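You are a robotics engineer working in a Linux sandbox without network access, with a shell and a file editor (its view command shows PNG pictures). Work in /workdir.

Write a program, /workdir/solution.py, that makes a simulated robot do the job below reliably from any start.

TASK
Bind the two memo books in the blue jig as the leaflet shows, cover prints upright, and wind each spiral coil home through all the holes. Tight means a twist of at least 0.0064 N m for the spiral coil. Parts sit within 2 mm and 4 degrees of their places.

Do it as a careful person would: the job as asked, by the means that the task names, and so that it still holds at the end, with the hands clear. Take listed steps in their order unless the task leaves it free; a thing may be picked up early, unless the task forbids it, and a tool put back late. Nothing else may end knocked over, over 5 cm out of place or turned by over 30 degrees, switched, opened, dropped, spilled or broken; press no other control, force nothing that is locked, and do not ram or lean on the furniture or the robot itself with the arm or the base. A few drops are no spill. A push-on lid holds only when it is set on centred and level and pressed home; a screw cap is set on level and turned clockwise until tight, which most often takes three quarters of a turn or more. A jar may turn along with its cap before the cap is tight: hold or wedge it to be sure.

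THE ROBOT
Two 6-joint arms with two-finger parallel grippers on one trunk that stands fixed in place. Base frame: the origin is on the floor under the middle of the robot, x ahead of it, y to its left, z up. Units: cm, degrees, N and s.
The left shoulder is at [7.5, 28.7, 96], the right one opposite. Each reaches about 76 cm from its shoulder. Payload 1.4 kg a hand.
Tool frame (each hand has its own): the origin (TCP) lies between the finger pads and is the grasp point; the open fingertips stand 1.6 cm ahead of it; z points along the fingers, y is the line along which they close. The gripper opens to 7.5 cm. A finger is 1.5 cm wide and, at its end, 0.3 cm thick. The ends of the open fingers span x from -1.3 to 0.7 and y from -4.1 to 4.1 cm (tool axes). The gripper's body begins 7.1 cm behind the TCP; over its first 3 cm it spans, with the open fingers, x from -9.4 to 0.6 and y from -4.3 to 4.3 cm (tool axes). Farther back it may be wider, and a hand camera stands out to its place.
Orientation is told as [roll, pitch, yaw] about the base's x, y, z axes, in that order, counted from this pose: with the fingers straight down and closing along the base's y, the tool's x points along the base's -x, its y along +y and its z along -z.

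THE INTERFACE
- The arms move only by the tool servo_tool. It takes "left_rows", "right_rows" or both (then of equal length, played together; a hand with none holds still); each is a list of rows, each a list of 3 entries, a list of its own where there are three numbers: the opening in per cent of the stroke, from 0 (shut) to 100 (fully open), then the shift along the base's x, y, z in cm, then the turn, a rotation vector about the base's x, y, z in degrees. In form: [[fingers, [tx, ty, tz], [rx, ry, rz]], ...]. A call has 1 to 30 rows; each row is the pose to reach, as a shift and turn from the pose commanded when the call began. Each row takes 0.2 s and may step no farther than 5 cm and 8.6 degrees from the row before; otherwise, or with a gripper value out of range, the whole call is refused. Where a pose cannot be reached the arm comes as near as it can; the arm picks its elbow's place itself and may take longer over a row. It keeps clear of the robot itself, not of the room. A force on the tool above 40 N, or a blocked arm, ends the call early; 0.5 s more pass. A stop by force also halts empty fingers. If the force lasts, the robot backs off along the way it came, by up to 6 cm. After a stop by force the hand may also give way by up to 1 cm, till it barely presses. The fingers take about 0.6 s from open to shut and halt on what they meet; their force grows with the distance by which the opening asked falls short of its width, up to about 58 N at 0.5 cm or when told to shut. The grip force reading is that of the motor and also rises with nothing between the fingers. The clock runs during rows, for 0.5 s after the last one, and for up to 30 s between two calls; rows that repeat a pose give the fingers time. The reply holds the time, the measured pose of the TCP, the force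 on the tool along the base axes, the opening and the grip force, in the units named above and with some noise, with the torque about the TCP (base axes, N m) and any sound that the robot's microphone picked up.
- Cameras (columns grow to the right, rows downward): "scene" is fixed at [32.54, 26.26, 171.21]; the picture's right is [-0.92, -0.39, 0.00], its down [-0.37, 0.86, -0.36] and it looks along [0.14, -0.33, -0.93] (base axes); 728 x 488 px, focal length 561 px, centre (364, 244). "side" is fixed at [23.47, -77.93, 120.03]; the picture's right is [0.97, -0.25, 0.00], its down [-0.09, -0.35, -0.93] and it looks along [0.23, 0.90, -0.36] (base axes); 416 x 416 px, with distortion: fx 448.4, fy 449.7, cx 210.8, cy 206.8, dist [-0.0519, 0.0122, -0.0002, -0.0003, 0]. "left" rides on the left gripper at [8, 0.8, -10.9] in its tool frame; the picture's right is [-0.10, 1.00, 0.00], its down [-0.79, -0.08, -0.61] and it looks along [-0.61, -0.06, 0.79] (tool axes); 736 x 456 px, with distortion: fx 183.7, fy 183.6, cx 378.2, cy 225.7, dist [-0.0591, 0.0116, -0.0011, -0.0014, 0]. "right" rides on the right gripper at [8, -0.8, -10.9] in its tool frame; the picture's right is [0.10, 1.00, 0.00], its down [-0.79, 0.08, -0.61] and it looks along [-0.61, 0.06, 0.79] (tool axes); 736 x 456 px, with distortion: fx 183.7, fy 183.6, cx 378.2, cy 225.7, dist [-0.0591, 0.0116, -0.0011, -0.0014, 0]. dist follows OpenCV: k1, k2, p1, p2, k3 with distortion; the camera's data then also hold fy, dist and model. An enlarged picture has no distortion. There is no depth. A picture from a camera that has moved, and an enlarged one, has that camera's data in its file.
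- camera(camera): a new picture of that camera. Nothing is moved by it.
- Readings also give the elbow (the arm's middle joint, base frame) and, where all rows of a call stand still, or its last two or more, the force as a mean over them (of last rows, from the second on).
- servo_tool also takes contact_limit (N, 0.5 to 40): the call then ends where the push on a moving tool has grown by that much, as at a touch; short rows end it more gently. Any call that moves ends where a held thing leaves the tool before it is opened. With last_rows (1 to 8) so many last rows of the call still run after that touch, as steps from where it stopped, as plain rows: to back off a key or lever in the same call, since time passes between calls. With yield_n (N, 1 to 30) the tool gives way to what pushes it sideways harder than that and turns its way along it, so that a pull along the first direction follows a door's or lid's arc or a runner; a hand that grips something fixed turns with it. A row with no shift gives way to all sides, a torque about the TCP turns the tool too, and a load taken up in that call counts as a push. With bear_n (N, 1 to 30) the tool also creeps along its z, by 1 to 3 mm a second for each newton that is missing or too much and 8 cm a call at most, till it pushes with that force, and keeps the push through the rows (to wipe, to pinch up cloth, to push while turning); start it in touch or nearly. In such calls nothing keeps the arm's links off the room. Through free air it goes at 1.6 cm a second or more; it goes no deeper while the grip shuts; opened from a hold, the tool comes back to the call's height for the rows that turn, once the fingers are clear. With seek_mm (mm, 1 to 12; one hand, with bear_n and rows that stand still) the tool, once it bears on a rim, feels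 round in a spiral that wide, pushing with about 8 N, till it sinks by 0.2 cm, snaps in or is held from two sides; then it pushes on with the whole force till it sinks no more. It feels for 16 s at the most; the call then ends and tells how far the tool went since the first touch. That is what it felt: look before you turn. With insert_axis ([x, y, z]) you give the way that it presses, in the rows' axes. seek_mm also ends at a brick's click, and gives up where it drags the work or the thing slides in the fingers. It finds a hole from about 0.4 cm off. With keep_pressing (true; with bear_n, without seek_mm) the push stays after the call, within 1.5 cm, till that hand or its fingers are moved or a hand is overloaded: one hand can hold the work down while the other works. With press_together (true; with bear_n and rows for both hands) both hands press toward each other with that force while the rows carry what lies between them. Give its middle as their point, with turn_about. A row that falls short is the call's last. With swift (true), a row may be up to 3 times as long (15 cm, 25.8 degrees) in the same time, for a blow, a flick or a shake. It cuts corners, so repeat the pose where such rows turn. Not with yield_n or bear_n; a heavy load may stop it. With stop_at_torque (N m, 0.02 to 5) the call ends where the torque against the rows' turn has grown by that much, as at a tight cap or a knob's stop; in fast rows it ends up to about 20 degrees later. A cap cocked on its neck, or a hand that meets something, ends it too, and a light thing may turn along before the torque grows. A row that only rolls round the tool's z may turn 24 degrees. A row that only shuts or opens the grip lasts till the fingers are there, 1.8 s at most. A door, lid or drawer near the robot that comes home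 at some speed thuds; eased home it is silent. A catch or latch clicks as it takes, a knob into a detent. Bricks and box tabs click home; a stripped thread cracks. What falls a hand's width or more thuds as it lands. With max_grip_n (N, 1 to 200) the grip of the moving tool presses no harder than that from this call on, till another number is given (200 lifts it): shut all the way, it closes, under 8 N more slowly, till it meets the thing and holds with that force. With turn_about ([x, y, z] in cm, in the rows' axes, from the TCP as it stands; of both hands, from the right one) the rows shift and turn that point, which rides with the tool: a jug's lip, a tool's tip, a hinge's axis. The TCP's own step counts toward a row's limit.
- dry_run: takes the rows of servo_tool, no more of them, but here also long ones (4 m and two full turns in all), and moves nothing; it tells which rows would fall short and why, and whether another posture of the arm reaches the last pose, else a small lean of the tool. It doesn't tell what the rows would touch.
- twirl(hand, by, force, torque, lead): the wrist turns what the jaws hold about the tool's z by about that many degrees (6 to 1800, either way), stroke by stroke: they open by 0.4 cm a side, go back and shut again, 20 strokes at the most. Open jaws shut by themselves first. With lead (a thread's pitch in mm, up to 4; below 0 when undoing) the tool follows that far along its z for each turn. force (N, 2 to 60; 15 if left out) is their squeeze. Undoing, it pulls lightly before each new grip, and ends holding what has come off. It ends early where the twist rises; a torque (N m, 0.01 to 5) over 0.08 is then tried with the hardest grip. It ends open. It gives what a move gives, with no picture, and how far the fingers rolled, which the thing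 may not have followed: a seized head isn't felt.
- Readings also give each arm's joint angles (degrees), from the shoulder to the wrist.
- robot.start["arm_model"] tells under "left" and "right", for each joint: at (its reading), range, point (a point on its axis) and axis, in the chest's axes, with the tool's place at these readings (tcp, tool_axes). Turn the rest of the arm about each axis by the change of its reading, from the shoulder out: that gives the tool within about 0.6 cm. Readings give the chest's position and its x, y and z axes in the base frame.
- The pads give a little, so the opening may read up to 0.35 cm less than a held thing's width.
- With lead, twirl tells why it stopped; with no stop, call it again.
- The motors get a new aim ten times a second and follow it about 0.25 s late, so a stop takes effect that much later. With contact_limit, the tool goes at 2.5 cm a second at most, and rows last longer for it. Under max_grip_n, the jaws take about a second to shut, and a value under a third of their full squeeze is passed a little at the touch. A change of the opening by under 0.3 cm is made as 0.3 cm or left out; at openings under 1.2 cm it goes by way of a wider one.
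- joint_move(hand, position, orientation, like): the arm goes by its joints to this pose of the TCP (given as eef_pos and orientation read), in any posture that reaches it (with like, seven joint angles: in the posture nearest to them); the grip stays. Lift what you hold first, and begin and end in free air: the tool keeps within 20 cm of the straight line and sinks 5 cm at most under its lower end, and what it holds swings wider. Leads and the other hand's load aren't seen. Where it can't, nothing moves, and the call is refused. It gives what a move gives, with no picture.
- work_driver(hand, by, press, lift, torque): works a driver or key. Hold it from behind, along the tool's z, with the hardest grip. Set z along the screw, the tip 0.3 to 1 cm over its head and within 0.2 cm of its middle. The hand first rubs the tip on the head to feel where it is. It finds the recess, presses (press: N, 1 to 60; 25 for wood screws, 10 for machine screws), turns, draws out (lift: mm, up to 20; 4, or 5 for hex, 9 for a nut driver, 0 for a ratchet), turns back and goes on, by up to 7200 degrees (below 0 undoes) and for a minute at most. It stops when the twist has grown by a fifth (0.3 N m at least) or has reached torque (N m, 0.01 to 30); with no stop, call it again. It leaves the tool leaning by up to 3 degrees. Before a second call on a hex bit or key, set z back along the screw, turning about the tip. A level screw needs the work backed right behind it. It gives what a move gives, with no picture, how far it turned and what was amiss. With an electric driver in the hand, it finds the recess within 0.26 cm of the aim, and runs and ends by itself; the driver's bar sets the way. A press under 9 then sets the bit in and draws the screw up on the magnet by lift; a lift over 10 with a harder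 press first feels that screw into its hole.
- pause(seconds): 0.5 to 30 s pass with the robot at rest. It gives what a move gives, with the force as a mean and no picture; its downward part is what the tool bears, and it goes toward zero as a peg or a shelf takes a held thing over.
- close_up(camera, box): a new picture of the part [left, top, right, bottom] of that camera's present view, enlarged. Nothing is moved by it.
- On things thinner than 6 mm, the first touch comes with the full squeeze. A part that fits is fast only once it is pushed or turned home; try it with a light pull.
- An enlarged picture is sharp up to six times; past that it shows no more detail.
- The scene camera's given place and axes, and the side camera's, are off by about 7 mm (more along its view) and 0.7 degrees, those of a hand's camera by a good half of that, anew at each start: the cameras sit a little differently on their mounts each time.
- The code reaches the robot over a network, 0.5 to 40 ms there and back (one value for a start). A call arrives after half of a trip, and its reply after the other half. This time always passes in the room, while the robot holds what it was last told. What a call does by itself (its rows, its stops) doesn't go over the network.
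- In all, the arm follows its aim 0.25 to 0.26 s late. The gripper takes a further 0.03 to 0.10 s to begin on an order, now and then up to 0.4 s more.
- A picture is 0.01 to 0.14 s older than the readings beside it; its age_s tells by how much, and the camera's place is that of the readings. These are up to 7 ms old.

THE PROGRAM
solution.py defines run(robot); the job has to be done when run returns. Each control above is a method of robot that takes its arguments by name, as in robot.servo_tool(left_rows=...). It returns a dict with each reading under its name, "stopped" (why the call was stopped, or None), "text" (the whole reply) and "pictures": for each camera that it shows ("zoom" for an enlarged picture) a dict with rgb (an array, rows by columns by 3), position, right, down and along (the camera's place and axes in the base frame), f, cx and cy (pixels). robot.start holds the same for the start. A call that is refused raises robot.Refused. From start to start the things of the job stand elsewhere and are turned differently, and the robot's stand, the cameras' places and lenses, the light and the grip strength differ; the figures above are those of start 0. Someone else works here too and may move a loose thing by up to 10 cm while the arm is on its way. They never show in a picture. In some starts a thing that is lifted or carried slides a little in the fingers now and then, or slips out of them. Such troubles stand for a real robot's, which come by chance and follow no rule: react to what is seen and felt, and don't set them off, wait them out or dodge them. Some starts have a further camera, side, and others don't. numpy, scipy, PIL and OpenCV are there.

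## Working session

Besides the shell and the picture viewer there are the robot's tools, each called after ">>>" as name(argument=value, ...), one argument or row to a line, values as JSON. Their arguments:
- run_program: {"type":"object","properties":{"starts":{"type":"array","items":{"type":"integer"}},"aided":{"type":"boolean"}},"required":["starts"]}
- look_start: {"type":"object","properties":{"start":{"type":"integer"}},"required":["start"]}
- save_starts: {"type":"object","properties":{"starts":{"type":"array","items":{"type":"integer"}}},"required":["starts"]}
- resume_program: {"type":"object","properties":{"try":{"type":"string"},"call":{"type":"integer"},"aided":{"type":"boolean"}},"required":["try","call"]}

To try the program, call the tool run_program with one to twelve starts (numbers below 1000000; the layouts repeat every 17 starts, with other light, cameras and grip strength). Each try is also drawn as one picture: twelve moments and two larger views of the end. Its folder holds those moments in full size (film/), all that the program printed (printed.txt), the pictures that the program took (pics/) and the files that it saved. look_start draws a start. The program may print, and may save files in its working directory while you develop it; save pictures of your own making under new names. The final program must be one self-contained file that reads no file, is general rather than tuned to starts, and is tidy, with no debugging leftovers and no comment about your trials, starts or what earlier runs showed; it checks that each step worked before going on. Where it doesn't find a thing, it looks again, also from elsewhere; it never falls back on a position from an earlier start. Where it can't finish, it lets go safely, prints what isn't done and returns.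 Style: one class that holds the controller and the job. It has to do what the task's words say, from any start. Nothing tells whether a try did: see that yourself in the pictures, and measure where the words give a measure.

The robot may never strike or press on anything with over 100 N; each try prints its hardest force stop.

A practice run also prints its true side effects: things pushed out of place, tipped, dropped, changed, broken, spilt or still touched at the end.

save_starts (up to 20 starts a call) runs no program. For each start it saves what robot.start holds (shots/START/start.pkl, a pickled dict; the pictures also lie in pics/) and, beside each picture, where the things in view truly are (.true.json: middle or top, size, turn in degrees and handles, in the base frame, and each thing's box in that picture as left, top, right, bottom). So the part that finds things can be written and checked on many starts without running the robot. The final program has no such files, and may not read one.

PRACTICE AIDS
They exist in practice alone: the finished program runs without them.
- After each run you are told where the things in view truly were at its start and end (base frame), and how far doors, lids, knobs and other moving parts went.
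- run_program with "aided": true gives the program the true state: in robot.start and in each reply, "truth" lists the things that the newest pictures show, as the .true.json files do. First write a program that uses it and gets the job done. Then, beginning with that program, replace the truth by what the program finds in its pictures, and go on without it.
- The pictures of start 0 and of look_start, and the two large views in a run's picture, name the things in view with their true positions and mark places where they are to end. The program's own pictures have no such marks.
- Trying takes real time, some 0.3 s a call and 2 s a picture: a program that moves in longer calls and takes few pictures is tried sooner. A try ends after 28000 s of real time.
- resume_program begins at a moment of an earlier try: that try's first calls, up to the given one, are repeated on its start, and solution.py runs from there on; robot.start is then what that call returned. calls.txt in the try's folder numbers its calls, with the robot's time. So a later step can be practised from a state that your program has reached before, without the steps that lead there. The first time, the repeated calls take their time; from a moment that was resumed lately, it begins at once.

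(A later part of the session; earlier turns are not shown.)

```bash
cd /workdir; ls tools; wc -l tools/base.py tools/bind.py tools/wrap.py; cat solution.py; df -h /workdir | tail -1
```

```text
Js.pkl
__pycache__
arm.py
base.py
base_v1.py
bind.py
bind_v1.py
bind_v2.py
bind_v3.py
bind_v4.py
bind_v5.py
bind_v6.py
bind_v7.py
cases.py
core.py
dev.py
dev_solution.py
ed.py
fake.py
fm.py
jigfit0.py
jigfit1.py
kin.py
lg.sh
mont.py
reach.py
t_cal.py
t_coil.py
t_edge.py
t_end.py
t_fing.py
t_geo.py
t_hole.py
t_jig.py
t_lag.py
t_lag2.py
t_peck.py
t_r2.py
t_reach.py
t_res.py
t_res2.py
t_seat.py
t_seek.py
t_space.py
t_up.py
t_up2.py
vis.py
wrap.py
  452 tools/base.py
 1056 tools/bind.py
  109 tools/wrap.py
 1617 total
import sys; sys.path.insert(0,'/workdir/tools')
from wrap import *
def run(robot):
    d=Dbg(robot,'/workdir/runs/069_start24/state'+open('/workdir/runs/069_start24/log.txt').read().split('== pressed left call ')[1].split()[0]+'.pkl').fix();s='left'
    d.make_way('right')
    for tag,y,h in(('far',13,-50),('near',0,20)):
        p=carry(d.trough(s),(-.5,y,1));d.travel(s,viewpoint(p+turn(Z*h)@(-6*X)+9*Z,p,20,heading=min(h,0)))
        d.look(s,'jig');d.snap(s,tag,carry(d.trough(s),box((-2,1),(y-2,y+2),(-1,3))),.3)
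/dev/vda        252G   33G   49G  41% /
```

```bash
cd /workdir; cat tools/base.py
```

```text
from types import SimpleNamespace as Record

import cv2
import numpy as np
from scipy.spatial import ConvexHull
from scipy.spatial.transform import Rotation

X, Y, Z = np.eye(3)


# ---------------------------------------------------------------- poses

def turn(vector):
    """Rotation matrix of a rotation vector in degrees."""
    return cv2.Rodrigues(np.radians(np.asarray(vector, float)))[0]


def turn_vector(matrix):
    return Rotation.from_matrix(matrix[:3, :3]).as_rotvec(degrees=True)


def pose(point=(0, 0, 0), axes=np.eye(3)):
    T = np.eye(4)
    T[:3, :3], T[:3, 3] = axes, point
    return T


def nudge(x):
    """Pose of a shift x[:3] and a turn x[3:6]."""
    return pose(x[:3], turn(x[3:6]))


def gap(A, B):
    """The nudge that takes pose A to pose B, in A's axes."""
    D = inverse(A) @ B
    return np.r_[D[:3, 3], turn_vector(D)]


def inverse(T):
    return pose(-T[:3, 3] @ T[:3, :3], T[:3, :3].T)


def carry(T, points):
    return np.asarray(points, float) @ T[:3, :3].T + T[:3, 3]


def unit(v):
    return v / np.maximum(np.linalg.norm(v, axis=-1, keepdims=True), 1e-9)


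def cheapest(options, penalty):
    """Of options (cost, *details), the one whose cost and penalty add up to the least."""
    best = (np.inf,)
    for cost, *details in sorted(options, key=lambda option: option[0]):
        if cost < best[0]:
            best = min(best, (cost + penalty(*details), *details), key=lambda option: option[0])
    return best


def slopes(function, x, step=0.01):
    """Value and Jacobian of a function."""
    value = function(x)
    return value, np.stack([(function(x + step * e) - value) / step for e in np.eye(len(x))], -1)


# ---------------------------------------------------------------- solids

def box(xs, ys, zs):
    return np.array([(x, y, z) for x in xs for y in ys for z in zs], float)


def within(planes, points, margin=0.0):
    return np.any([(points @ p[:, :3].T + p[:, 3] < margin).all(1) for p in planes], 0)


def solid(parts, spacing=0.13):
    """A union of convex parts [(corners, tint)], with points along its sharp edges, sparser along the long ones."""
    planes, rows = [], []
    for corners, tint in parts:
        corners = np.asarray(corners, float)
        faces = np.unique(ConvexHull(corners).equations.round(6), axis=0)
        planes.append(faces)
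        on = np.abs(corners @ faces[:, :3].T + faces[:, 3]) < 1e-3
        for i, j in zip(*np.triu_indices(len(corners), 1)):
            both = faces[on[i] & on[j], :3]
            if len(both) == 2:
                run = corners[j] - corners[i]
                count = max(1, round(np.linalg.norm(run) ** 0.5 / spacing))
                rows += [(corners[i] + run * (k + 0.5) / count, unit(run), both[0], both[1], tint)
                         for k in range(count)]
    point, along, one, other, tint = map(np.array, zip(*rows))
    keep = np.ones(len(point), bool)
    for a, b in ((one, other), (other, one)):
        beyond = point + 0.03 * unit(b - a * (a * b).sum(1, keepdims=True))
        keep &= ~within(planes, beyond - 0.005 * a) | within(planes, beyond + 0.01 * a)
    return Record(planes=planes, tints=[t for _, t in parts], corners=np.vstack([c for c, _ in parts]), wire=0,
                  point=point[keep], along=along[keep], one=one[keep], other=other[keep], tint=tint[keep])


def thinned(body, keep):
    """A body with only some of its edge points."""
    return Record(**{**vars(body), **{name: getattr(body, name)[keep] for name in ("point", "along", "one", "other", "tint")}})


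def first_hit(body, eye, points, margin=0.0):
    """For rays from eye through points: how far (1 is at the point) the body is met, and in which tint."""
    rays = points - eye
    best, tint = np.full(len(points), np.inf), np.full(len(points), -1)
    for faces, own in zip(body.planes, body.tints):
        rate = rays @ faces[:, :3].T
        at = (margin - faces[:, :3] @ eye - faces[:, 3]) / np.where(rate == 0, 1e-9, rate)
        enter = np.where(rate < 0, at, 0).max(1).clip(0)
        hit = (enter < np.where(rate >= 0, at, np.inf).min(1)) & (enter < best)
        best[hit], tint[hit] = enter[hit], own
    return best, tint


# ---------------------------------------------------------------- pictures

ANY, TABLE, BLUE, WOOD, YELLOW, RED, NEUTRAL, DARK = range(-1, 7)


def view_of(picture):
    u, _, v = np.linalg.svd(np.array([picture["right"], picture["down"], picture["along"]]).T)
    soft = cv2.GaussianBlur(picture["rgb"].astype(np.float32) + 6, (0, 0), 0.8)
    return Record(rgb=picture["rgb"], place=pose(picture["position"], u @ v), dist=picture.get("dist"),
                  f=np.array([picture["f"], picture.get("fy", picture["f"])]),
                  centre=np.array([picture["cx"], picture["cy"]]) - 0.5,
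                  size=np.array(picture["rgb"].shape[1::-1]), soft=soft, log=np.log(soft),
                  grain=np.median(np.linalg.norm(soft[::4, 2:] - soft[::4, :-2], axis=2)))


def project(view, points):
    """Pixels of points given in the camera's axes."""
    x = points[..., :2] / np.maximum(points[..., 2:], 0.3)
    if view.dist is not None:
        k1, k2, p1, p2, _ = view.dist
        a, b = x[..., 0], x[..., 1]
        r = a * a + b * b
        g = 1 + k1 * r + k2 * r * r
        x = np.stack([a * g + 2 * p1 * a * b + p2 * (r + 2 * a * a),
                      b * g + p1 * (r + 2 * b * b) + 2 * p2 * a * b], -1)
    return x * view.f + view.centre


def read(image, pixels):
    pixels = pixels.astype(np.float32)
    return cv2.remap(image, pixels[..., 0], pixels[..., 1], cv2.INTER_LINEAR, borderMode=cv2.BORDER_REPLICATE)


def chroma(log):
    return log[..., [0, 2]] - log[..., [1]]


def table_chroma(view, points):
    """The table's colour in a picture, from points (in the camera's axes) that mostly lie on it."""
    pixel = project(view, points)
    pixel = pixel[(points[:, 2] > 2) & (pixel > 0).all(1) & (pixel < view.size).all(1)]
    c = chroma(read(view.log, pixel[None])[0])
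    c = c[c.sum(1) < np.median(c.sum(1))]
    return np.median(c, 0)


def likeness(c, tint):
    """How well colours c (red and blue against the table's) suit a tint, 0 to 1."""
    a, b = c[..., 0], c[..., 1]
    x = {TABLE: 0.17 - np.hypot(a, b), BLUE: np.minimum(b - a - 0.33, -a - 0.08),
         WOOD: np.minimum(np.minimum(a - 0.15, a - b - 0.22), 0.1 - b), YELLOW: np.minimum(-0.2 - b, 0.34 - a),
         RED: np.minimum(a - 0.5, b - 0.1), NEUTRAL: np.minimum(0.3 - np.abs(a - b), a + b - 0.12)}[tint]
    return 1 / (1 + np.exp(np.clip(-x / 0.04, -30, 30)))


def edge_points(view, body, place, others, limit):
    """The edge points of a body (place: its pose in the camera) that show, with the tints beside them."""
    eye = inverse(place)[:3, 3]
    ray = eye - body.point
    faces = 1 if body.wire else sum((normal * ray).sum(1) > 0 for normal in (body.one, body.other))
    facing = faces > 0 if len(body.planes) > 1 else faces == 1
    seen = carry(place, body.point)
    pixel = project(view, seen)
    pick = np.flatnonzero(facing & (seen[:, 2] > 2) & (pixel > 3).all(1) & (pixel < view.size - 4).all(1))
    pick = pick[first_hit(body, eye, body.point[pick], -0.01)[0] > 1]
    for other, at, margin in others:
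        pick = pick[first_hit(other, inverse(at)[:3, 3], carry(inverse(at), seen[pick]), margin)[0] > 1]
    if len(pick) > limit:
        pick = pick[np.linspace(0, len(pick) - 1, limit).astype(int)]
    point = body.point[pick]
    out = unit(np.cross(body.along[pick], ray[pick]))
    run = unit(project(view, carry(place, point + 0.01 * body.along[pick])) - pixel[pick])
    normal = run[:, ::-1] * [-1, 1]
    out *= np.sign(((project(view, carry(place, point + 0.01 * out)) - pixel[pick]) * normal).sum(1))[:, None]
    if body.wire:
        flank = np.arange(len(pick)) % 2 * 2 - 1
        point = point + body.wire * out * flank[:, None]
        return point, project(view, carry(place, point)), normal * flank[:, None], [0 * flank + DARK, 0 * flank + ANY]
    sides = []
    for sign in (-1, 1):
        beside = point + sign * out * 3 * seen[pick, 2:] / view.f[0]
        depth, tint = first_hit(body, eye, beside)
        for other, at, _ in others:
            d, t = first_hit(other, inverse(at)[:3, 3], carry(inverse(at) @ place, beside))
            depth, tint = np.minimum(d, depth), np.where(d < depth, t, tint)
        sides.append(tint)
    return point, pixel[pick], normal, sides


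def edge_peaks(view, pixel, normal, sides, reach, count=6):
    """The likeliest edges across each point: their offsets in pixels and their weights."""
    steps = np.arange(-reach - 4, reach + 5.0)
    line = pixel[:, None] + steps[:, None] * normal[:, None]
    run = (normal[:, ::-1] * [-1, 1])[:, None]
    shade = sum(read(view.soft, line + k * run) for k in (-3, -1.5, 0, 1.5, 3)) / 5
    change, hue, colour = shade[:, 2:] - shade[:, :-2], unit(shade[:, 1:-1]), np.log(shade)
    rise = np.linalg.norm(2 * change - hue * (change * hue).sum(2, keepdims=True), axis=2)      # hue counts twice
    before, here, after = rise[:, 2:-4], rise[:, 3:-3], rise[:, 4:-2]
    strength = (here - 2 * view.grain) / (here + 0.08 * shade[:, 4:-4].mean(2))
    weight = ((here >= after) & (here > before)) * strength.clip(0)
    c, brighter = chroma(colour) - view.table, (colour[:, 7:-1] - colour[:, 1:-7]).mean(2)
    for side, sign, near, far in ((sides[0], 1, c[:, 1:-7], c[:, 7:-1]), (sides[1], -1, c[:, 7:-1], c[:, 1:-7])):
        weight[side == DARK] *= sign * brighter[side == DARK] > 0
        for tint in set(side) - {ANY, DARK}:
            rows = side == tint
            weight[rows] *= 0.1 + 0.9 * likeness(near[rows], tint)
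            rows &= sides[0] != sides[1]
            if tint != NEUTRAL:
                weight[rows] *= 1 - 0.8 * likeness(far[rows], tint)
    offset = steps[4:-4] + np.clip(0.5 * (before - after) / np.minimum(before - 2 * here + after, -1e-6), -0.5, 0.5)
    best = np.argsort(-weight, 1)[:, :count]
    return np.take_along_axis(offset, best, 1), np.take_along_axis(weight, best, 1)


def reach_of_colour(view, place, starts, way):
    """How far the colour of a flat face goes on from these points of it."""
    steps = np.arange(0, 3, 0.02)
    colour = read(view.log, project(view, carry(place, starts[:, None] + steps[:, None] * way)))
    change = np.median(np.linalg.norm(colour - np.median(colour[:, :10], (0, 1)), axis=2), 0)
    return steps[np.argmax(change > 0.45 * change.max())]


def settle(sights, x0, cov, tries=60, limit=450):
    """Find the unknowns x (prior x0, cov) with which the bodies' edges lie on those in the pictures.

    A sight is (view, body, function from x to the body's pose in the camera, other bodies that may hide it).
    Gives x, the information gained on it, and the share of the edges that were found."""
    random = np.random.default_rng(0)
    prior, x, spread = np.linalg.inv(cov), np.array(x0, float), cov
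    gained, share = 0 * prior, 0.0
    for stage in range(4):
        found = []
        for view, body, place, others in sights:
            point, pixel, normal, sides = edge_points(view, body, place(x), others(x), limit)
            if len(point) >= 5:
                J = slopes(lambda v: (project(view, carry(place(v), point)) * normal).sum(1), x)[1]
                reach = int(np.clip(2.5 * np.percentile(np.sqrt(((J @ spread) * J).sum(1)), 80), 5, 110))
                found.append((J, *edge_peaks(view, pixel, normal, sides, reach), np.full(len(J), reach)))
        if not found:
            return np.array(x0, float), 0 * prior, 0.0
        J, offset, weight, reach = (np.concatenate(part).astype(np.float32) for part in zip(*found))
        step = random.multivariate_normal(0 * x, spread, tries if reach.max() > 6 else 1)
        step[0] = 0
        for width in np.geomspace(max(reach.mean() / 4, 1.5), 0.9, 12):
            miss = offset - (step @ J.T).astype(np.float32)[..., None]
            pull = weight * np.exp(-0.5 * (miss / width) ** 2)
            total = pull.sum(2)
            trust = 0.3 / width ** 2 / (total + 0.15)
            gained = np.einsum("kn,ni,nj->kij", total * trust, J, J, optimize=True)
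            away = x + step - x0
            score = 0.3 * np.log(total + 0.15).sum(1) - 0.5 * ((away @ prior) * away).sum(1)
            step += np.linalg.solve(gained + prior, (((pull * miss).sum(2) * trust) @ J - away @ prior)[..., None])[..., 0]
            best = np.argsort(-score)[:max(1, int(len(step) * 0.8))]
            step, gained, total = step[best], gained[best], total[best]
        x, gained, share = x + step[0], gained[0], float((total[0] > 0.15).mean())
        spread = np.linalg.inv(prior + gained / (300, 30, 3, 1)[stage])
    return x, gained, share


# ---------------------------------------------------------------- the things of the job

LEAN = 15.0
SHEET = (12.7, 7.6)


def station(k):
    """A trough of the jig: x into its back wall, y from its end stop to the holes, z up the wall."""
    return pose((-0.43, -14.35 + 15.5 * k, 1.55), turn(Y * LEAN))


def jig():
    """The jig, with few points on the edges of its plate, which are bevelled."""
    parts = [(box((-3.95, 3.95), (-15.85, 15.85), (0.02, 0.75)), NEUTRAL)]
    for k in (0, 1):
        low = lambda x: (x * np.sin(np.radians(LEAN)) - 0.8) / np.cos(np.radians(LEAN))
        local = [box((0, 0.82), (-0.82, 11.24), (0, 4.97)),
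                 [(x, y, z) for x in (-1.87, 0.82) for y in (-0.82, 13.97) for z in (0, low(x))],
                 [(x, y, z) for y in (-0.82, 11.24)
                  for x, z in ((-1.24, 0), (-1.87, 0), (-1.87, 1.28), (-1.64, 1.28), (-1.24, 0.64))],
                 [(x, y, z) for x in (0, -1.24)
                  for y, z in ((-0.82, 0), (0, 0), (0, 2.27), (-0.41, 2.97), (-0.82, 2.97))],
                 [(x, y, z) for y in (1.77, 8.8) for x, z in ((0.82, low(0.82)), (0.82, 4.12), (3.14, low(3.14)))]]
        parts += [(carry(station(k), corners), BLUE) for corners in local]
    body = solid(parts)
    return thinned(body, (body.tint == BLUE) | (np.arange(len(body.tint)) % 3 == 0))


THICK = (0.2, 0.4, 0.4, 0.2)          # back board, squared block, ruled block, cover


def sheet_tint(side, layer):
    return (NEUTRAL, YELLOW, NEUTRAL, RED if side == "left" else DARK)[layer]


def sheet_part(side, layer, T=np.eye(4)):
    """A sheet: x toward its back, y toward its holes, z up from the middle of its lower edge."""
    t = THICK[layer] / 2
    return carry(T, box((-t, t), (-6.35, 6.35), (0, 7.6))), sheet_tint(side, layer)


def slot(layer):
    return pose((5.4 - 3.6 * layer, 0, 0.6))


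def rack(side, taken):
    return solid([(box((-6.9, 6.9), (-5, 5), (0.02, 2.6)), WOOD)] + [sheet_part(side, k, slot(k)) for k in range(taken, 4)])


def post(radius, low, high):
    angles = np.arange(8) * np.pi / 4
    return np.array([(radius * np.cos(a), radius * np.sin(a), z) for a in angles for z in (low, high)])


def peg_board():
    return solid([(box((-2.5, 2.5), (-7, 7), (0.02, 1.2)), WOOD)])


PITCH, COIL_RADIUS, WIRE_LENGTH = 0.847, 0.8, 9.64
MOUTH = (0.44, 6.36, 7.6)             # where a coil's axis meets the top of a book, in the cover's axes


def helix(heights):
    angle = 2 * np.pi * np.asarray(heights) / PITCH
    return np.stack([COIL_RADIUS * np.cos(angle), COIL_RADIUS * np.sin(angle), heights], -1)


def coil(foot=0.0):
    """A spiral coil that begins at some height of a fixed screw line."""
    heights = foot + np.arange(0.4, WIRE_LENGTH - 0.4, PITCH / 40)
    return Record(planes=[], tints=[], corners=post(0.9, foot, foot + 9.8), wire=0.08, foot=foot, point=helix(heights),
                  along=unit(helix(heights + 0.001) - helix(heights)))


def wire_evidence(view, place, heights, others):
    """For heights along a coil's screw line: 1 where the picture shows wire, -1 where it shows none."""
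    core = carry(place, helix(heights))
    pixel = project(view, core)
    across = unit(project(view, carry(place, helix(heights + 0.001))) - pixel)[:, ::-1] * [-1, 1]
    light = view.log.mean(2)
    shade = [read(light, (pixel + k * across * view.f[0] / core[:, 2:])[None])[0] for k in (-0.17, -0.04, 0, 0.04, 0.17)]
    middle = np.min(shade[1:4], 0)
    ridge = np.minimum(shade[0], shade[4]) - middle
    shown = (core[:, 2] > 2) & (pixel > 3).all(1) & (pixel < view.size - 4).all(1)
    for other, at, margin in others:
        shown &= first_hit(other, inverse(at)[:3, 3], carry(inverse(at), core), margin)[0] > 1
    wire = shown & (ridge > 0.25)
    if wire.sum() < 20:
        return 0 * heights
    bright = np.clip((middle - np.percentile(middle[wire], 80) - 0.3) / 0.25, 0, 1)
    return shown * (np.clip((ridge - 0.1) / 0.2, 0, 1) * (1 - bright) - bright * (ridge < 0.25))


def finger_parts(opening, rows=3):
    cuts = [(1.6, (-0.78, 0.49), 0.3), (-1.42, (-2.83, 0.73), 0.63), (-3.5, (-4.24, 0.86), 1.42), (-7.1, (-6.7, 1), 3.0)]
    return [([(x, s * (opening / 2 + y), z) for z, xs, w in cuts[k:k + 2] for x in xs for y in (0, w)], NEUTRAL)
            for s in (-1, 1) for k in range(rows)]


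def hand_parts(opening):
    return finger_parts(opening) + [(box((-9.4, 0.8), (-4.5, 4.5), (-10, -6.9)), NEUTRAL),
                                    (box((-8.5, -0.5), (-4, 4), (-26, -10)), NEUTRAL)]


def seek(view, camera, body, level, xs, ys, yaws, covers=(), count=3):
    """The places on the table (x, y, yaw) where a picture's colours suit a body best, with their scores."""
    colour = chroma(cv2.GaussianBlur(view.log, (0, 0), 1)) - view.table
    tints = sorted({TABLE, *body.tints})
    maps = np.dstack([likeness(colour, min(tint, NEUTRAL)) for tint in tints]).astype(np.float32)
    hidden = np.zeros(maps.shape[:2], np.uint8)
    for corners in covers:
        cv2.fillConvexPoly(hidden, cv2.convexHull(project(view, corners).clip(-3000, 3000).astype(np.int32)), 1)
    maps[hidden > 0] = 0.3
    random = np.random.default_rng(0)
    low, high = body.corners.min(0), body.corners.max(0)
    probes = random.uniform(low - [1.5, 1.5, 0], high + [1.5, 1.5, 0], (260, 3))
    grid = np.stack(np.meshgrid(np.arange(*xs, 0.8), np.arange(*ys, 0.8), level), -1).reshape(-1, 3)
    cells = np.unique(grid // 12, axis=0, return_inverse=True)[1].ravel()
    C, found = inverse(camera), []
    for yaw in yaws:
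        R = turn(Z * yaw)
        for cell in range(cells.max() + 1):
            spots = grid[cells == cell]
            tint = first_hit(body, (camera[:3, 3] - spots.mean(0)) @ R, probes)[1].clip(TABLE)
            weight = np.array([0.3 if t >= NEUTRAL else 1 for t in tint]) / np.sqrt(np.bincount(tint)[tint] + 10)
            pixels = project(view, carry(C, spots)[:, None] + probes @ R.T @ C[:3, :3].T).astype(np.float32)
            seen = cv2.remap(maps, pixels[..., 0], pixels[..., 1], cv2.INTER_NEAREST, borderValue=[0.25] * 4)
            score = seen[:, np.arange(len(tint)), np.searchsorted(tints, tint)] @ weight / weight.sum()
            found.append((score.max(), *spots[score.argmax(), :2], yaw))
    best = []
    for row in sorted(found, reverse=True):
        if len(best) < count and all(np.hypot(row[1] - b[1], row[2] - b[2]) > 2.5 or abs(row[3] - b[3]) > 15 for b in best):
            best.append(row)
    return best


# ---------------------------------------------------------------- arms

STRETCH = np.array([1, 1, 9, 1, 1, 1])          # the elbow keeps well clear of its stretched pose


def chain_of(start, side):
    model, used = start["arm_model"][side], [0, 1, 3, 4, 5, 6]
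    chest = pose(start["chest position"], np.array(start["chest axes"]).T)
    u, _, v = np.linalg.svd(chest[:3, :3] @ np.array(model["tool_axes"]).T)
    return Record(used=used, at=np.array(model["at"])[used], limits=np.array(model["range"])[used].T,
                  points=carry(chest, model["point"])[used], tool=pose(carry(chest, model["tcp"]), u @ v),
                  axes=unit(np.array(model["axis"])[used] @ chest[:3, :3].T))


def forward(chain, q):
    """The tool's pose, and each joint's point and axis."""
    T, points, axes = np.eye(4), [], []
    for point, axis, angle in zip(chain.points, chain.axes, q - chain.at):
        points.append(T[:3, :3] @ point + T[:3, 3])
        axes.append(T[:3, :3] @ axis)
        R = turn(axis * angle)
        T = T @ pose(point - R @ point, R)
    return T @ chain.tool, np.array(points), np.array(axes)


def solve(chain, goal, q, margin=0.0, rounds=40):
    """The joint angles near q that bring the tool to a pose, and by how much they miss it."""
    low, high = chain.limits[0] + margin * STRETCH, chain.limits[1] - margin
    for _ in range(rounds):
        T, points, axes = forward(chain, q)
        miss = np.r_[goal[:3, 3] - T[:3, 3], 7 * np.radians(turn_vector(goal[:3, :3] @ T[:3, :3].T))]
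        J = np.c_[np.cross(axes, T[:3, 3] - points), 7 * axes].T
        damping = (0.2 + 4 * min(np.linalg.norm(miss), 3)) * np.eye(6)
        step = np.linalg.solve(J.T @ J + damping, J.T @ miss)
        J[:, (q <= low) & (step < 0) | (q >= high) & (step > 0)] = 0
        step = np.degrees(np.linalg.solve(J.T @ J + damping, J.T @ miss))
        q, before = np.clip(q + step * 17 / max(17, np.abs(step).max()), low, high), q
        if np.abs(q - before).max() < 0.02:
            break
    return q, np.linalg.norm(miss * (1, 1, 1, 2, 2, 2))
```

```bash
cd /workdir; sed -n 1,520p tools/bind.py
```

```text
from base import *

SIDES = ("left", "right")
TABLE_TOP = 74.0
OUTWARD = {"left": 1, "right": -1}
OTHER = {"left": "right", "right": "left"}
DOWN = np.diag([-1.0, 1, -1])
DEAD_BAND = np.array([0.32, 0.03, 0.78, 0.77, 0.68, 0.6])    # degrees; the shoulder's is per cm of the hand's reach
PLAY = np.array([0.185, 0.06, 0, 0.06, 0.07, 0.07])          # how far a link may trail its motor
SAG = np.array([0, -0.16, -0.2, 0, 0, 0])
WANDER = 0.45
SHEET_NAMES = ("back board", "squared block", "ruled block", "cover")
HOME = 7.1
LENS = np.array([8, 0, -10.9])
FURNITURE = solid([(corners, ANY) for corners in (                                  # in the jig's axes
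    box((-60, 40), (-70, 70), (-9, 0)),                                             # table
    [(x, y, z) for y in (-35, 35) for x, z in ((4.5, 0), (24, 27), (40, 0))],       # leaflet
    box((-29, -22.5), (36, 41), (0, 90)), box((-90, -23), (36, 80), (0, 33)), box((-90, -23), (41, 80), (0, 90)))], 99)


def leaning(heading, pitch):
    """Tool axes with the fingers turned from straight down toward a heading."""
    return turn(Z * heading) @ turn(-Y * pitch) @ DOWN


def viewpoint(point, target, below=14, heading=None):
    """The pose at a point from which a hand's camera sees a target, so many degrees clear of the fingers."""
    way, pitch = target - point, 0
    heading = np.degrees(np.arctan2(way[1], way[0])) if heading is None else heading
    for _ in range(4):
        ray = (target - carry(pose(point, leaning(heading, pitch)), LENS)) @ turn(Z * heading)
        pitch = max(0, np.degrees(np.arctan2(ray[0], -ray[2])) + below - 33)
    return pose(point, leaning(heading, pitch))


def blend(A, B, count):
    step = gap(A, B)
    return [A @ nudge(step * (k + 1) / count) for k in range(count)]


def shifted(T, shift):
    return pose(shift) @ T


class Binder:
    def __init__(self, robot):
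        self.robot, self.now = robot, dict(robot.start)
        self.arms, self.things, self.slots = {}, {}, {}
        self.x, self.cov = np.zeros(0), np.zeros((0, 0))
        self.laid = dict.fromkeys(SIDES, 0)
        self.pegged, self.doubted = [-4, 4], set()
        for side in SIDES:
            lens = view_of(robot.start["pictures"][side])
            arm = self.arms[side] = Record(chain=chain_of(robot.start, side), way=np.zeros(6), stuck=np.zeros(6), read=None,
                                           opening=7.5, lens=lens, mount=inverse(self.reading(side)) @ lens.place, table=None)
            arm.links = arm.seen = arm.aim = self.motors(side)
            self.unknown(side, [2] * 5 + [4] + [WANDER] * 6 + [0.4] * 3)
            self.unknown(side + " mount", [0.3] * 6)

    # ------------------------------------------------------------ what is believed

    def unknown(self, name, spread):
        if name not in self.slots:
            self.slots[name] = slice(len(self.x), len(self.x) + len(spread))
            self.x, self.cov = np.pad(self.x, (0, len(spread))), np.pad(self.cov, (0, len(spread)))
        s = self.slots[name]
        self.x[s] = self.cov[s] = self.cov[:, s] = 0
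        self.loosen(name, spread)

    def loosen(self, name, spread):
        self.cov[self.slots[name], self.slots[name]] += np.diag(np.square(spread))

    def expect(self, name, body, place, spread, holder=None, **notes):
        self.things[name] = Record(body=body, place=place, holder=holder, **notes)
        self.unknown(name, spread)

    def where(self, name, x=None):
        x = self.x if x is None else x
        thing = self.things[name]
        place = thing.place @ nudge(x[self.slots[name]])
        if thing.holder is None:
            return place
        return (self.tool if thing.holder in SIDES else self.where)(thing.holder, x) @ place

    def reading(self, side):
        angles = Rotation.from_euler("xyz", self.now[side + "_orientation"], degrees=True)
        return pose(self.now[side + "_eef_pos"], angles.as_matrix() @ DOWN)

    def motors(self, side):
        """The motors' angles, refined from the tool's pose, which reads finer than they do."""
        arm, read = self.arms[side], (*self.now[side + "_eef_pos"], *self.now[side + "_orientation"])
        if arm.read != read:
            rough = np.array(self.now[side + "_joint angles"])[arm.chain.used]
            arm.read, arm.motors = read, solve(arm.chain, self.reading(side), rough, -3)[0]
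        return arm.motors

    def joints(self, side):
        arm, motors = self.arms[side], self.motors(side)
        arm.links = np.clip(arm.links, motors - PLAY, motors + PLAY)
        return arm.links

    def kept(self, side, q):
        """How much of the arm's local error, as last seen, still holds at q."""
        return np.exp(-np.sum((q - self.arms[side].seen) ** 2) / 55 ** 2)

    def true_chain(self, side, q, x=None):
        chain, e = self.arms[side].chain, (self.x if x is None else x)[self.slots[side]]
        return Record(at=chain.at - e[:6] - self.kept(side, q) * e[6:12], points=chain.points + e[12:],
                      tool=shifted(chain.tool, e[12:]), axes=chain.axes, limits=chain.limits)

    def tool(self, side, x=None, q=None):
        q = self.joints(side) if q is None else q
        return forward(self.true_chain(side, q, x), q)[0]

    def camera(self, side, x=None):
        x = self.x if x is None else x
        return self.tool(side, x) @ self.arms[side].mount @ nudge(x[self.slots[side + " mount"]])

    def age(self, side):
        arm, q = self.arms[side], self.joints(side)
        if np.abs(q - arm.seen).max() > 0.15:
            kept, s = self.kept(side, q), slice(self.slots[side].start + 6, self.slots[side].start + 12)
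            self.x[s] *= kept
            self.cov[s] *= kept
            self.cov[:, s] *= kept
            self.cov[s, s] += np.eye(6) * (WANDER ** 2 * (1 - kept ** 2) + 0.06 ** 2)
            arm.seen = q

    # ------------------------------------------------------------ seeing

    def call(self, name, **arguments):
        reply = getattr(self.robot, name)(**arguments)
        self.now.update(reply)
        return reply

    def picture(self, side, points=None, border=2.0):
        """A picture by a hand's camera, enlarged to these points of the room if any are given."""
        arm = self.arms[side]
        if points is None:
            view = view_of(self.call("camera", camera=side)["pictures"][side])
        else:
            seen = carry(inverse(self.camera(side)), points)
            seen = seen[seen[:, 2] > np.maximum(2, 0.4 * np.abs(seen[:, :2]).max(1))]
            if not len(seen):
                return self.picture(side)
            pixels, rim = project(arm.lens, seen), border * arm.lens.f / seen[:, 2:]
            low = np.clip((pixels - rim).min(0), 0, arm.lens.size - 60)
            high = np.clip((pixels + rim).max(0), low + 60, arm.lens.size)
            view = view_of(self.call("close_up", camera=side, box=[*map(float, low), *map(float, high)])["pictures"]["zoom"])
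        if arm.table is None:
            ground = np.array([(x, y, TABLE_TOP) for x in np.arange(32, 56, 0.7) for y in np.arange(-20, 30, 0.7)])
            arm.table = table_chroma(view, carry(inverse(view.place), ground))
        view.table, view.side = arm.table, side
        T = view.place @ inverse(arm.mount)
        self.now[side + "_eef_pos"] = T[:3, 3]
        self.now[side + "_orientation"] = Rotation.from_matrix(T[:3, :3] @ DOWN).as_euler("xyz", degrees=True)
        for each in SIDES:
            self.age(each)
        return view

    def trough(self, side, x=None):
        return self.where("jig", x) @ station(1 if side == "left" else 0)

    def seat(self, side, layer):
        return self.trough(side) @ pose((-sum(THICK[:layer]) - THICK[layer] / 2, 6.4, 0))

    def scenery(self, without=()):
        """The bodies on the table and the hands, with their poses."""
        found = {name: (thing.body, self.where(name)) for name, thing in self.things.items()}
        for side in SIDES:
            found[side + " hand"] = (solid(hand_parts(self.now[side + "_opening"]), 99), self.tool(side))
            if self.laid[side]:
                stack = box((-sum(THICK[:self.laid[side]]), 0), (0, 12.75), (0, 7.6))
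                found[side + " sheet"] = (solid([(stack, sheet_tint(side, self.laid[side] - 1))], 99), self.trough(side))
        return [item for name, item in found.items() if name not in without]

    def weigh(self, view, body, place, others, least=0.3, near=None):
        """Fit a body to a picture, starting from its believed pose, and take the result into the belief."""
        def seen(x):
            return inverse(self.camera(view.side, x)) @ place(x)
        T0, C = seen(self.x), inverse(self.camera(view.side))
        pivot = pose(body.point.mean(0) * (1 - (body.wire > 0) * (X + Y)))
        H = slopes(lambda x: gap(T0 @ pivot, seen(x) @ pivot), self.x)[1]
        rough = np.diag(np.square([0.015] * 3 + [0.1] * 3))
        spread = H @ self.cov @ H.T + rough
        search = 1.5 * spread + 4 * rough
        if near is not None:
            search = np.linalg.inv(np.linalg.inv(search) + np.diag(1 / np.square(near)))
        self.search = search
        hiding = [(other, C @ at, 0.25) for other, at in others]
        sight = view, body, lambda v: T0 @ pivot @ nudge(v) @ inverse(pivot), lambda v: hiding
        v, G, share = settle([sight], np.zeros(6), search)
        for other, lead in ((search / 12, 0.08), (search + np.diag(np.square([0.4] * 3 + [1] * 3)), 0.15)):
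            if share < 0.66 and near is None and not body.wire:
                fit = settle([sight], np.zeros(6), other)
                if fit[2] > max(share + lead, 0.55):
                    self.note("second fit", lead, share, fit[2], fit[0])
                    (v, G, share), search = fit, other
        if v @ np.linalg.solve(spread + 4 * rough, v) > 25 and share > 0.66:
            self.loosen(view.side, [0] * 6 + [0.5] * 6 + [0] * 3)
            spread = H @ self.cov @ H.T + rough
        pull = (G + np.linalg.inv(search)) @ v
        mix = np.linalg.inv(np.eye(6) + G @ spread)
        surprise = float(v @ np.linalg.solve(spread + 4 * rough, v))
        good = share >= least and surprise < 60
        self.note_fit(view, body, T0, T0 @ pivot @ nudge(v) @ inverse(pivot), hiding, v, G, share, surprise, good)
        if good:
            gain = self.cov @ H.T @ mix
            self.x = self.x + gain @ pull
            self.cov = self.cov - gain @ G @ H @ self.cov
            self.cov = (self.cov + self.cov.T) / 2
        return good

    def note_fit(self, *a):
        pass

    def spot(self, view, name, **options):
        return self.weigh(view, self.things[name].body, lambda x: self.where(name, x), self.scenery([name]), **options)

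    def look(self, side, *names, border=2.5, **options):
        """Measure these things with a hand's camera; tells whether all of them were found."""
        points = np.vstack([carry(self.where(name), self.things[name].body.point[::5]) for name in names])
        view = self.picture(side, points, border)
        return all([self.spot(view, name, **options) for name in names])

    def look_at_fingers(self, side):
        fingers = solid(finger_parts(self.now[side + "_opening"], 2), 0.07)
        up = fingers.point[:, 2]
        fingers = thinned(fingers, (up > -3.2) & ((np.abs(fingers.along[:, 2]) > 0.3) | (up > 1.5)))
        view = self.picture(side, carry(self.tool(side), fingers.point), 1.2)
        return self.weigh(view, fingers, lambda x: self.tool(side, x), [])

    def discover(self, view, name, body, xs, ys, yaws):
        """Search a picture for a thing on the table, and measure it."""
        camera, before = self.camera(view.side), self.things.pop(name, None)
        level = self.where("jig")[2, 3] if "jig" in self.things else TABLE_TOP
        hand = inverse(camera) @ self.tool(view.side)
        covers = [carry(hand, corners) for corners, _ in finger_parts(self.now[view.side + "_opening"])]
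        covers += [carry(inverse(camera) @ self.where(known), thing.body.corners)
                   for known, thing in self.things.items() if known not in self.doubted]
        for score, x, y, yaw in seek(view, camera, body, level, xs, ys, yaws, covers):
            self.note("seek", name, score, x, y, yaw)
            if score > 0.42:
                self.expect(name, body, pose((x, y, level), turn(Z * yaw)), [3, 3, 0.15, 0.1, 0.1, 2 if name == "jig" else 8])
                if self.look(view.side, name, border=2, least=0.35, near=[1, 1, 1, 4, 4, 6]):
                    return True
                del self.things[name]
        if before:
            self.expect(name, before.body, before.place, [0] * 6)
        return False

    # ------------------------------------------------------------ moving

    def angles(self, side, goal, q=None, margin=2.0):
        """The joint readings at which the tool truly has a pose, and by how much they miss it."""
        q = self.joints(side) if q is None else q
        for _ in range(2):
            q, miss = solve(self.true_chain(side, q), goal, q, margin)
        return q, miss

    def drive(self, side, path, slack=False):
        """Play joint angles as rows, with each joint led by its dead band; with slack, the others rest."""
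        arm, first = self.arms[side], self.joints(side)
        aims, turned = [arm.aim], first
        for q in path:
            moved = np.abs(q - turned) > (0.01 if slack else 0.2)
            way = np.where(moved, np.sign(q - turned), 0 if slack else arm.way)
            arm.way, arm.links = way, np.where(way != arm.way, turned, arm.links)
            T, points, _ = forward(arm.chain, q)
            band = PLAY + DEAD_BAND * [1, np.hypot(*(carry(T, -11 * Z) - points[1])[:2]), 1, 1, 1, 1]
            band += slack * 0.17 * np.clip(arm.stuck * arm.way, 0, 4)
            turned, aim = np.where(moved, q, turned), q + SAG + arm.way * band
            step = gap(forward(arm.chain, aims[-1])[0], forward(arm.chain, aim)[0])
            count = int(1 + max(np.linalg.norm(step[:3]) / 4.2, np.linalg.norm(step[3:]) / 7.5))
            aims += list(np.linspace(aims[-1], aim, count + 1)[1:])
        aims += aims[-1:] * 2
        for k in range(0, len(aims) - 1, 30):
            origin, *part = [forward(arm.chain, aim)[0] for aim in aims[k:k + 31]]
            rows = [[arm.opening / 0.075, (T[:3, 3] - origin[:3, 3]).tolist(),
                     turn_vector(T[:3, :3] @ origin[:3, :3].T).tolist()] for T in part]
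            if not self.servo(side, rows):
                raise RuntimeError("the %s arm didn't get through a move" % side)
        short = (self.joints(side) - first) * arm.way < 0.3 * np.abs(path[-1] - first)
        arm.aim, arm.stuck = aims[-1], slack * short * arm.way * (1 + np.maximum(0, arm.stuck * arm.way))

    def servo(self, side, rows, **options):
        """Play rows; where they are cut short, the pose that was reached becomes the commanded one."""
        reply = self.call("servo_tool", **{side + "_rows": rows}, **options)
        short = SIDES if reply["stopped"] else [side] * ("out of reach" in reply["text"])
        for each in short:
            self.arms[each].aim, self.arms[each].way = self.motors(each) + SAG, np.zeros(6)
        if short and not reply["stopped"]:
            self.call("joint_move", hand=side, position=list(self.now[side + "_eef_pos"]),
                      orientation=list(self.now[side + "_orientation"]), like=list(self.now[side + "_joint angles"]))
        return not short

    def grip(self, side, opening, force=200):
        arm = self.arms[side]
        arm.opening = min(opening, 7.5)
        self.servo(side, [[arm.opening / 0.075, [0, 0, 0], [0, 0, 0]]] * 2, max_grip_n=force)
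        return self.now[side + "_opening"]

    def trace(self, side, poses, q=None, margin=2.0):
        """Joint angles along a list of poses, and the worst miss."""
        path, worst = [], 0
        for T in poses:
            q, miss = self.angles(side, T, q, margin)
            path.append(q)
            worst = max(worst, miss)
        return path, worst

    def line(self, side, *goals, step=0.8):
        poses = [self.tool(side)]
        for goal in goals:
            way = gap(poses[-1], goal)
            poses += blend(poses[-1], goal, int(1 + max(np.linalg.norm(way[:3]), np.linalg.norm(way[3:]) / 4) / step))
        path, miss = self.trace(side, poses[1:])
        if miss > 2.5:
            raise RuntimeError("a move is out of the %s arm's reach" % side)
        self.drive(side, path)

    def home_in(self, side, goal, point=(0, 0, 0), within=0.15, tries=5):
        """Correct the arm until a point of the tool is where the goal puts it."""
        arm = self.arms[side]
        for _ in range(tries):
            miss = gap(self.tool(side) @ pose(point), goal @ pose(point))
            if np.linalg.norm(miss[:3]) < within and np.linalg.norm(miss[3:]) < 1:
                return True
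            q, wanted = self.joints(side), self.angles(side, goal)[0]
            _, points, axes = forward(arm.chain, q)
            lever = np.maximum(8, np.linalg.norm(np.cross(axes, carry(goal, point) - points), axis=1))
            error = np.abs(np.radians(wanted - q)) * lever
            self.drive(side, [np.where(error >= min(error.max(), within / 2), wanted, q)], slack=True)
        return False

    def obstacles(self, side, without=()):
        """What a hand has to keep clear of: bodies with their poses."""
        found = self.scenery([side + " hand", side + " load", *without])
        found.append((solid([(box((-30, 18), (-60, 60), (60, 93)), ANY)], 99), np.eye(4)))
        if OTHER[side] + " hand" not in without:
            joints, link = self.links(OTHER[side], self.joints(OTHER[side])), box(*[(-4, 4)] * 3)
            found.append((solid([(np.vstack([link + a, link + b]), ANY) for a, b in zip(joints, joints[1:])], 99), np.eye(4)))
        if "jig" in self.things:
            found.append((FURNITURE, self.where("jig")))
        if "peg board" in self.things and "coils" not in without:
            found += [(solid([(post(0.95, 0, 11), ANY)], 99), self.where("peg board") @ pose(Y * y)) for y in self.pegged]
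        return found

    def outline(self, side, opening=None, slip=2):
        """Points on a hand and on what it holds, also where that may slip to, in the tool's axes."""
        opening = self.now[side + "_opening"] if opening is None else opening
        lens = carry(self.arms[side].mount, box((-1.5, 1.5), (-1.5, 1.5), (-1.5, 1.5)))
        hand = solid(hand_parts(opening) + [(lens, ANY)], 0.5)
        points = [hand.point, hand.corners, np.linspace((0, 0, -11), LENS, 8)]
        if side + " load" in self.things:
            held = inverse(self.tool(side)) @ self.where(side + " load")
            points += [carry(held, self.things[side + " load"].body.point[::3] - down * Z) for down in (0, slip)]
        return np.vstack(points)

    @staticmethod
    def room_left(points, poses, obstacles):
        """About the least distance of moving points from the obstacles."""
        points, least = np.vstack([carry(T, points) for T in poses]), np.inf
        for body, place in obstacles:
            local = carry(inverse(place), points)
            least = min([least] + [(local @ p[:, :3].T + p[:, 3]).max(1).min() for p in body.planes])
        return least

    def links(self, side, q):
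        """The elbow and the joints of the wrist."""
        return forward(self.true_chain(side, q), q)[1][2:]

    def arm_room(self, side, path, obstacles):
        """About the least distance of a moving forearm and wrist from the obstacles."""
        joints = np.array([self.links(side, q) for q in path])
        points = np.vstack([*np.linspace(joints[:, 0], joints[:, 1], 9), joints[:, 2], joints[:, 3]])
        return self.room_left(points, [np.eye(4)], obstacles) - 4.6

    def hardship(self, side, opening, without=()):
        """A function that tells how badly a list of poses lacks room or reach."""
        points, obstacles = self.outline(side, opening), self.obstacles(side, without)

        def lack(poses, room=1.8):
            path, miss = self.trace(side, poses, self.arms[side].chain.at, 3)
            return 3 * max(0, room - min(self.room_left(points, poses, obstacles), self.arm_room(side, path, obstacles))) + 5 * miss
        return lack

    def travel(self, side, goal):
        """Go to a pose through free air, over whatever stands in the way."""
        q0, points, obstacles = self.joints(side), self.outline(side), self.obstacles(side)
        q1, miss = self.angles(side, goal, self.arms[side].chain.at)
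        if miss > 1:
            raise RuntimeError("a pose is out of the %s arm's reach" % side)
        ends = [self.tool(side), self.tool(side, q=q1)]
        need = min(2.15, self.room_left(points, ends, obstacles), self.arm_room(side, [q0, q1], obstacles)) - 0.15
        best = None
        for up0, up1 in sorted(((a, b) for a in (0, 4, 8, 13) for b in (0, 4, 8, 13)), key=sum):
            stops = [q0] + [self.angles(side, shifted(T, (-0.3 * up, 0, up)), q)[0]
                            for T, q, up in zip(ends, (q0, q1), (up0, up1)) if up] + [q1]
            path = [q for a, b in zip(stops, stops[1:]) for q in np.linspace(a, b, 2 + int(np.linalg.norm(b - a) / 4.5))[1:]]
            room = min(self.room_left(points, [self.tool(side, q=q) for q in path], obstacles),
                       self.arm_room(side, path, obstacles))
            if best is None or room > best[0]:
                best = room, path
            if room >= need:
                break
        self.note("travel", side, "room", best[0], "need", need, up0, up1, "q", q1)
        if best[0] < min(need, 0.3):
            raise RuntimeError("no free way for the %s arm" % side)
        self.drive(side, best[1])

    def note(self, *a):
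        pass

    def waiting_place(self, side):
        if "jig" not in self.things:
            return np.array([35, 13 * OUTWARD[side], TABLE_TOP + 28])
        x, y, z = self.where("jig")[:3, 3]
        return np.array([max(x - 22, 32), y + 16 * OUTWARD[side], z + 27])

    def stand_by(self, side):
        """Wait out of the other hand's way, with a view of the jig."""
        point = self.waiting_place(side)
        target = carry(self.where("jig"), (0, -2 * OUTWARD[side], 4)) if "jig" in self.things else point + (20, 0, -28)
        self.travel(side, viewpoint(point, target))

    def make_way(self, side):
        """Wait well aside, so that the other hand can reach across."""
        x, y, z = self.waiting_place(side)
        self.travel(side, pose((min(x, 34), OUTWARD[side] * max(22, OUTWARD[side] * y), z), leaning(-10 * OUTWARD[side], 25)))

    # ------------------------------------------------------------ finding things

    def find(self, name, sides, body, xs, ys, yaws):
        """Search a part of the table for a thing, from one place after another."""
        middle = np.array([np.mean(xs), np.mean(ys), TABLE_TOP])
        for forth, aside, up in ((-2, 0, 0), (3, -5, -4), (-2, 6, 4), (6, 3, 0)):
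            for side in sides:
                point = self.waiting_place(side) + (forth, aside * OUTWARD[side], up)
                hardship = self.hardship(side, None)
                options = [(inward / 50, viewpoint(point, middle, heading=-inward * OUTWARD[side])) for inward in (0, 20, 40, 60)]
                place = cheapest(options, lambda T: hardship([T]))[1]
                if self.angles(side, place, self.arms[side].chain.at)[1] > 1:
                    continue
                self.travel(side, place)
                view = self.picture(side)
                if "jig" in self.things:
                    self.spot(view, "jig")
                found = self.discover(view, name, body, xs, ys, yaws)
                self.stand_by(side)
                if found:
                    return self.doubted.discard(name)
        raise RuntimeError("the %s isn't to be found" % name)

    def find_rack(self, side):
        x, y, _ = self.where("jig")[:3, 3]
        ys = y + np.sort(np.array([4, 40]) * OUTWARD[side])
        self.find(side + " rack", [side], rack(side, self.laid[side]), (x - 31, x + 6), ys, np.arange(-63, 64, 9))

    def find_board(self):
        x, y, _ = self.where("jig")[:3, 3]
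        self.find("peg board", SIDES, peg_board(), (x - 31, x - 3), (y - 22, y + 22), np.arange(-63, 64, 9))

    def survey(self):
        """Find the jig, and learn from it and from the fingers how the arms and cameras truly stand."""
        for side in sorted(SIDES, key=lambda side: OUTWARD[side] * self.tool(side)[1, 3]):
            self.stand_by(side)
            self.picture(side)
            self.look_at_fingers(side)
        self.find("jig", SIDES, jig(), (35, 75), (-20, 30), (-6, 0, 6))
        for side in SIDES:
            out = OUTWARD[side]
            self.spot(self.picture(side), "jig")
            self.travel(side, pose(self.where("jig")[:3, 3] + (-9, 9 * out, 20), turn(-Y * 20) @ leaning(-90 * out, 30)))
            self.look(side, "jig", border=5)
            self.grip(side, 2.4)
            self.look_at_fingers(side)
            self.find_rack(side)
        self.find_board()

    def confirm(self, side, name, *more, **options):
        """Measure a loose thing that a hand has come to; it has to be where it was."""
        if not self.look(side, name, *more, least=0.45, **options):
            self.doubted.add(name)
            raise RuntimeError("the %s isn't as it was" % name)

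    def check_load(self, side, watcher, **options):
        """Make sure that a hand still holds its load, and measure how that now lies in the fingers."""
        load = side + " load"
        self.loosen(load, self.things[load].slides)
        for _ in range(3):
            if self.now[side + "_opening"] < self.things[load].width - 0.04:
                break
            view = self.picture(watcher, carry(self.where(load), self.things[load].body.corners), 4)
            self.spot(view, "jig")
            if self.spot(view, load, least=0.5):
                return
            self.loosen(load, self.things[load].slides)
        raise RuntimeError("the %s hand's load isn't to be seen" % side)

    # ------------------------------------------------------------ the sheets

    def plan_sheet(self, side, layer):
        """The grasp (in the sheet's axes) and the tilt over the jig that suit both the rack and the jig."""
        out, sheet = OUTWARD[side], self.where(side + " rack") @ slot(layer)
        near_rack = self.hardship(side, 2.4, [side + " rack", OTHER[side] + " hand"])
        near_jig = self.hardship(side, 2.4, ["jig", side + " sheet", OTHER[side] + " hand"])

        def grasp(lean, along, slant=0):
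            return pose((0, along * out, 6.6), turn(-Y * slant) @ leaning(-90 * out, lean))

        def at_rack(*hold):
            return near_rack([shifted(sheet @ grasp(*hold), up * Z) for up in (0, 2.5, 5.5)])

        def at_jig(lean, along, tilt):
            T = self.seat(side, layer) @ pose(axes=turn(Y * (tilt - LEAN))) @ grasp(lean, along)
            return near_jig([T, shifted(T, (1.5, 0, 4)), shifted(T, (3.5, 0, 1.5))])

        def both_places(*hold):
            found[hold] = (cheapest([(slant ** 2 / 15, *hold, slant) for slant in (0, 3, 5, 7)], at_rack),
```

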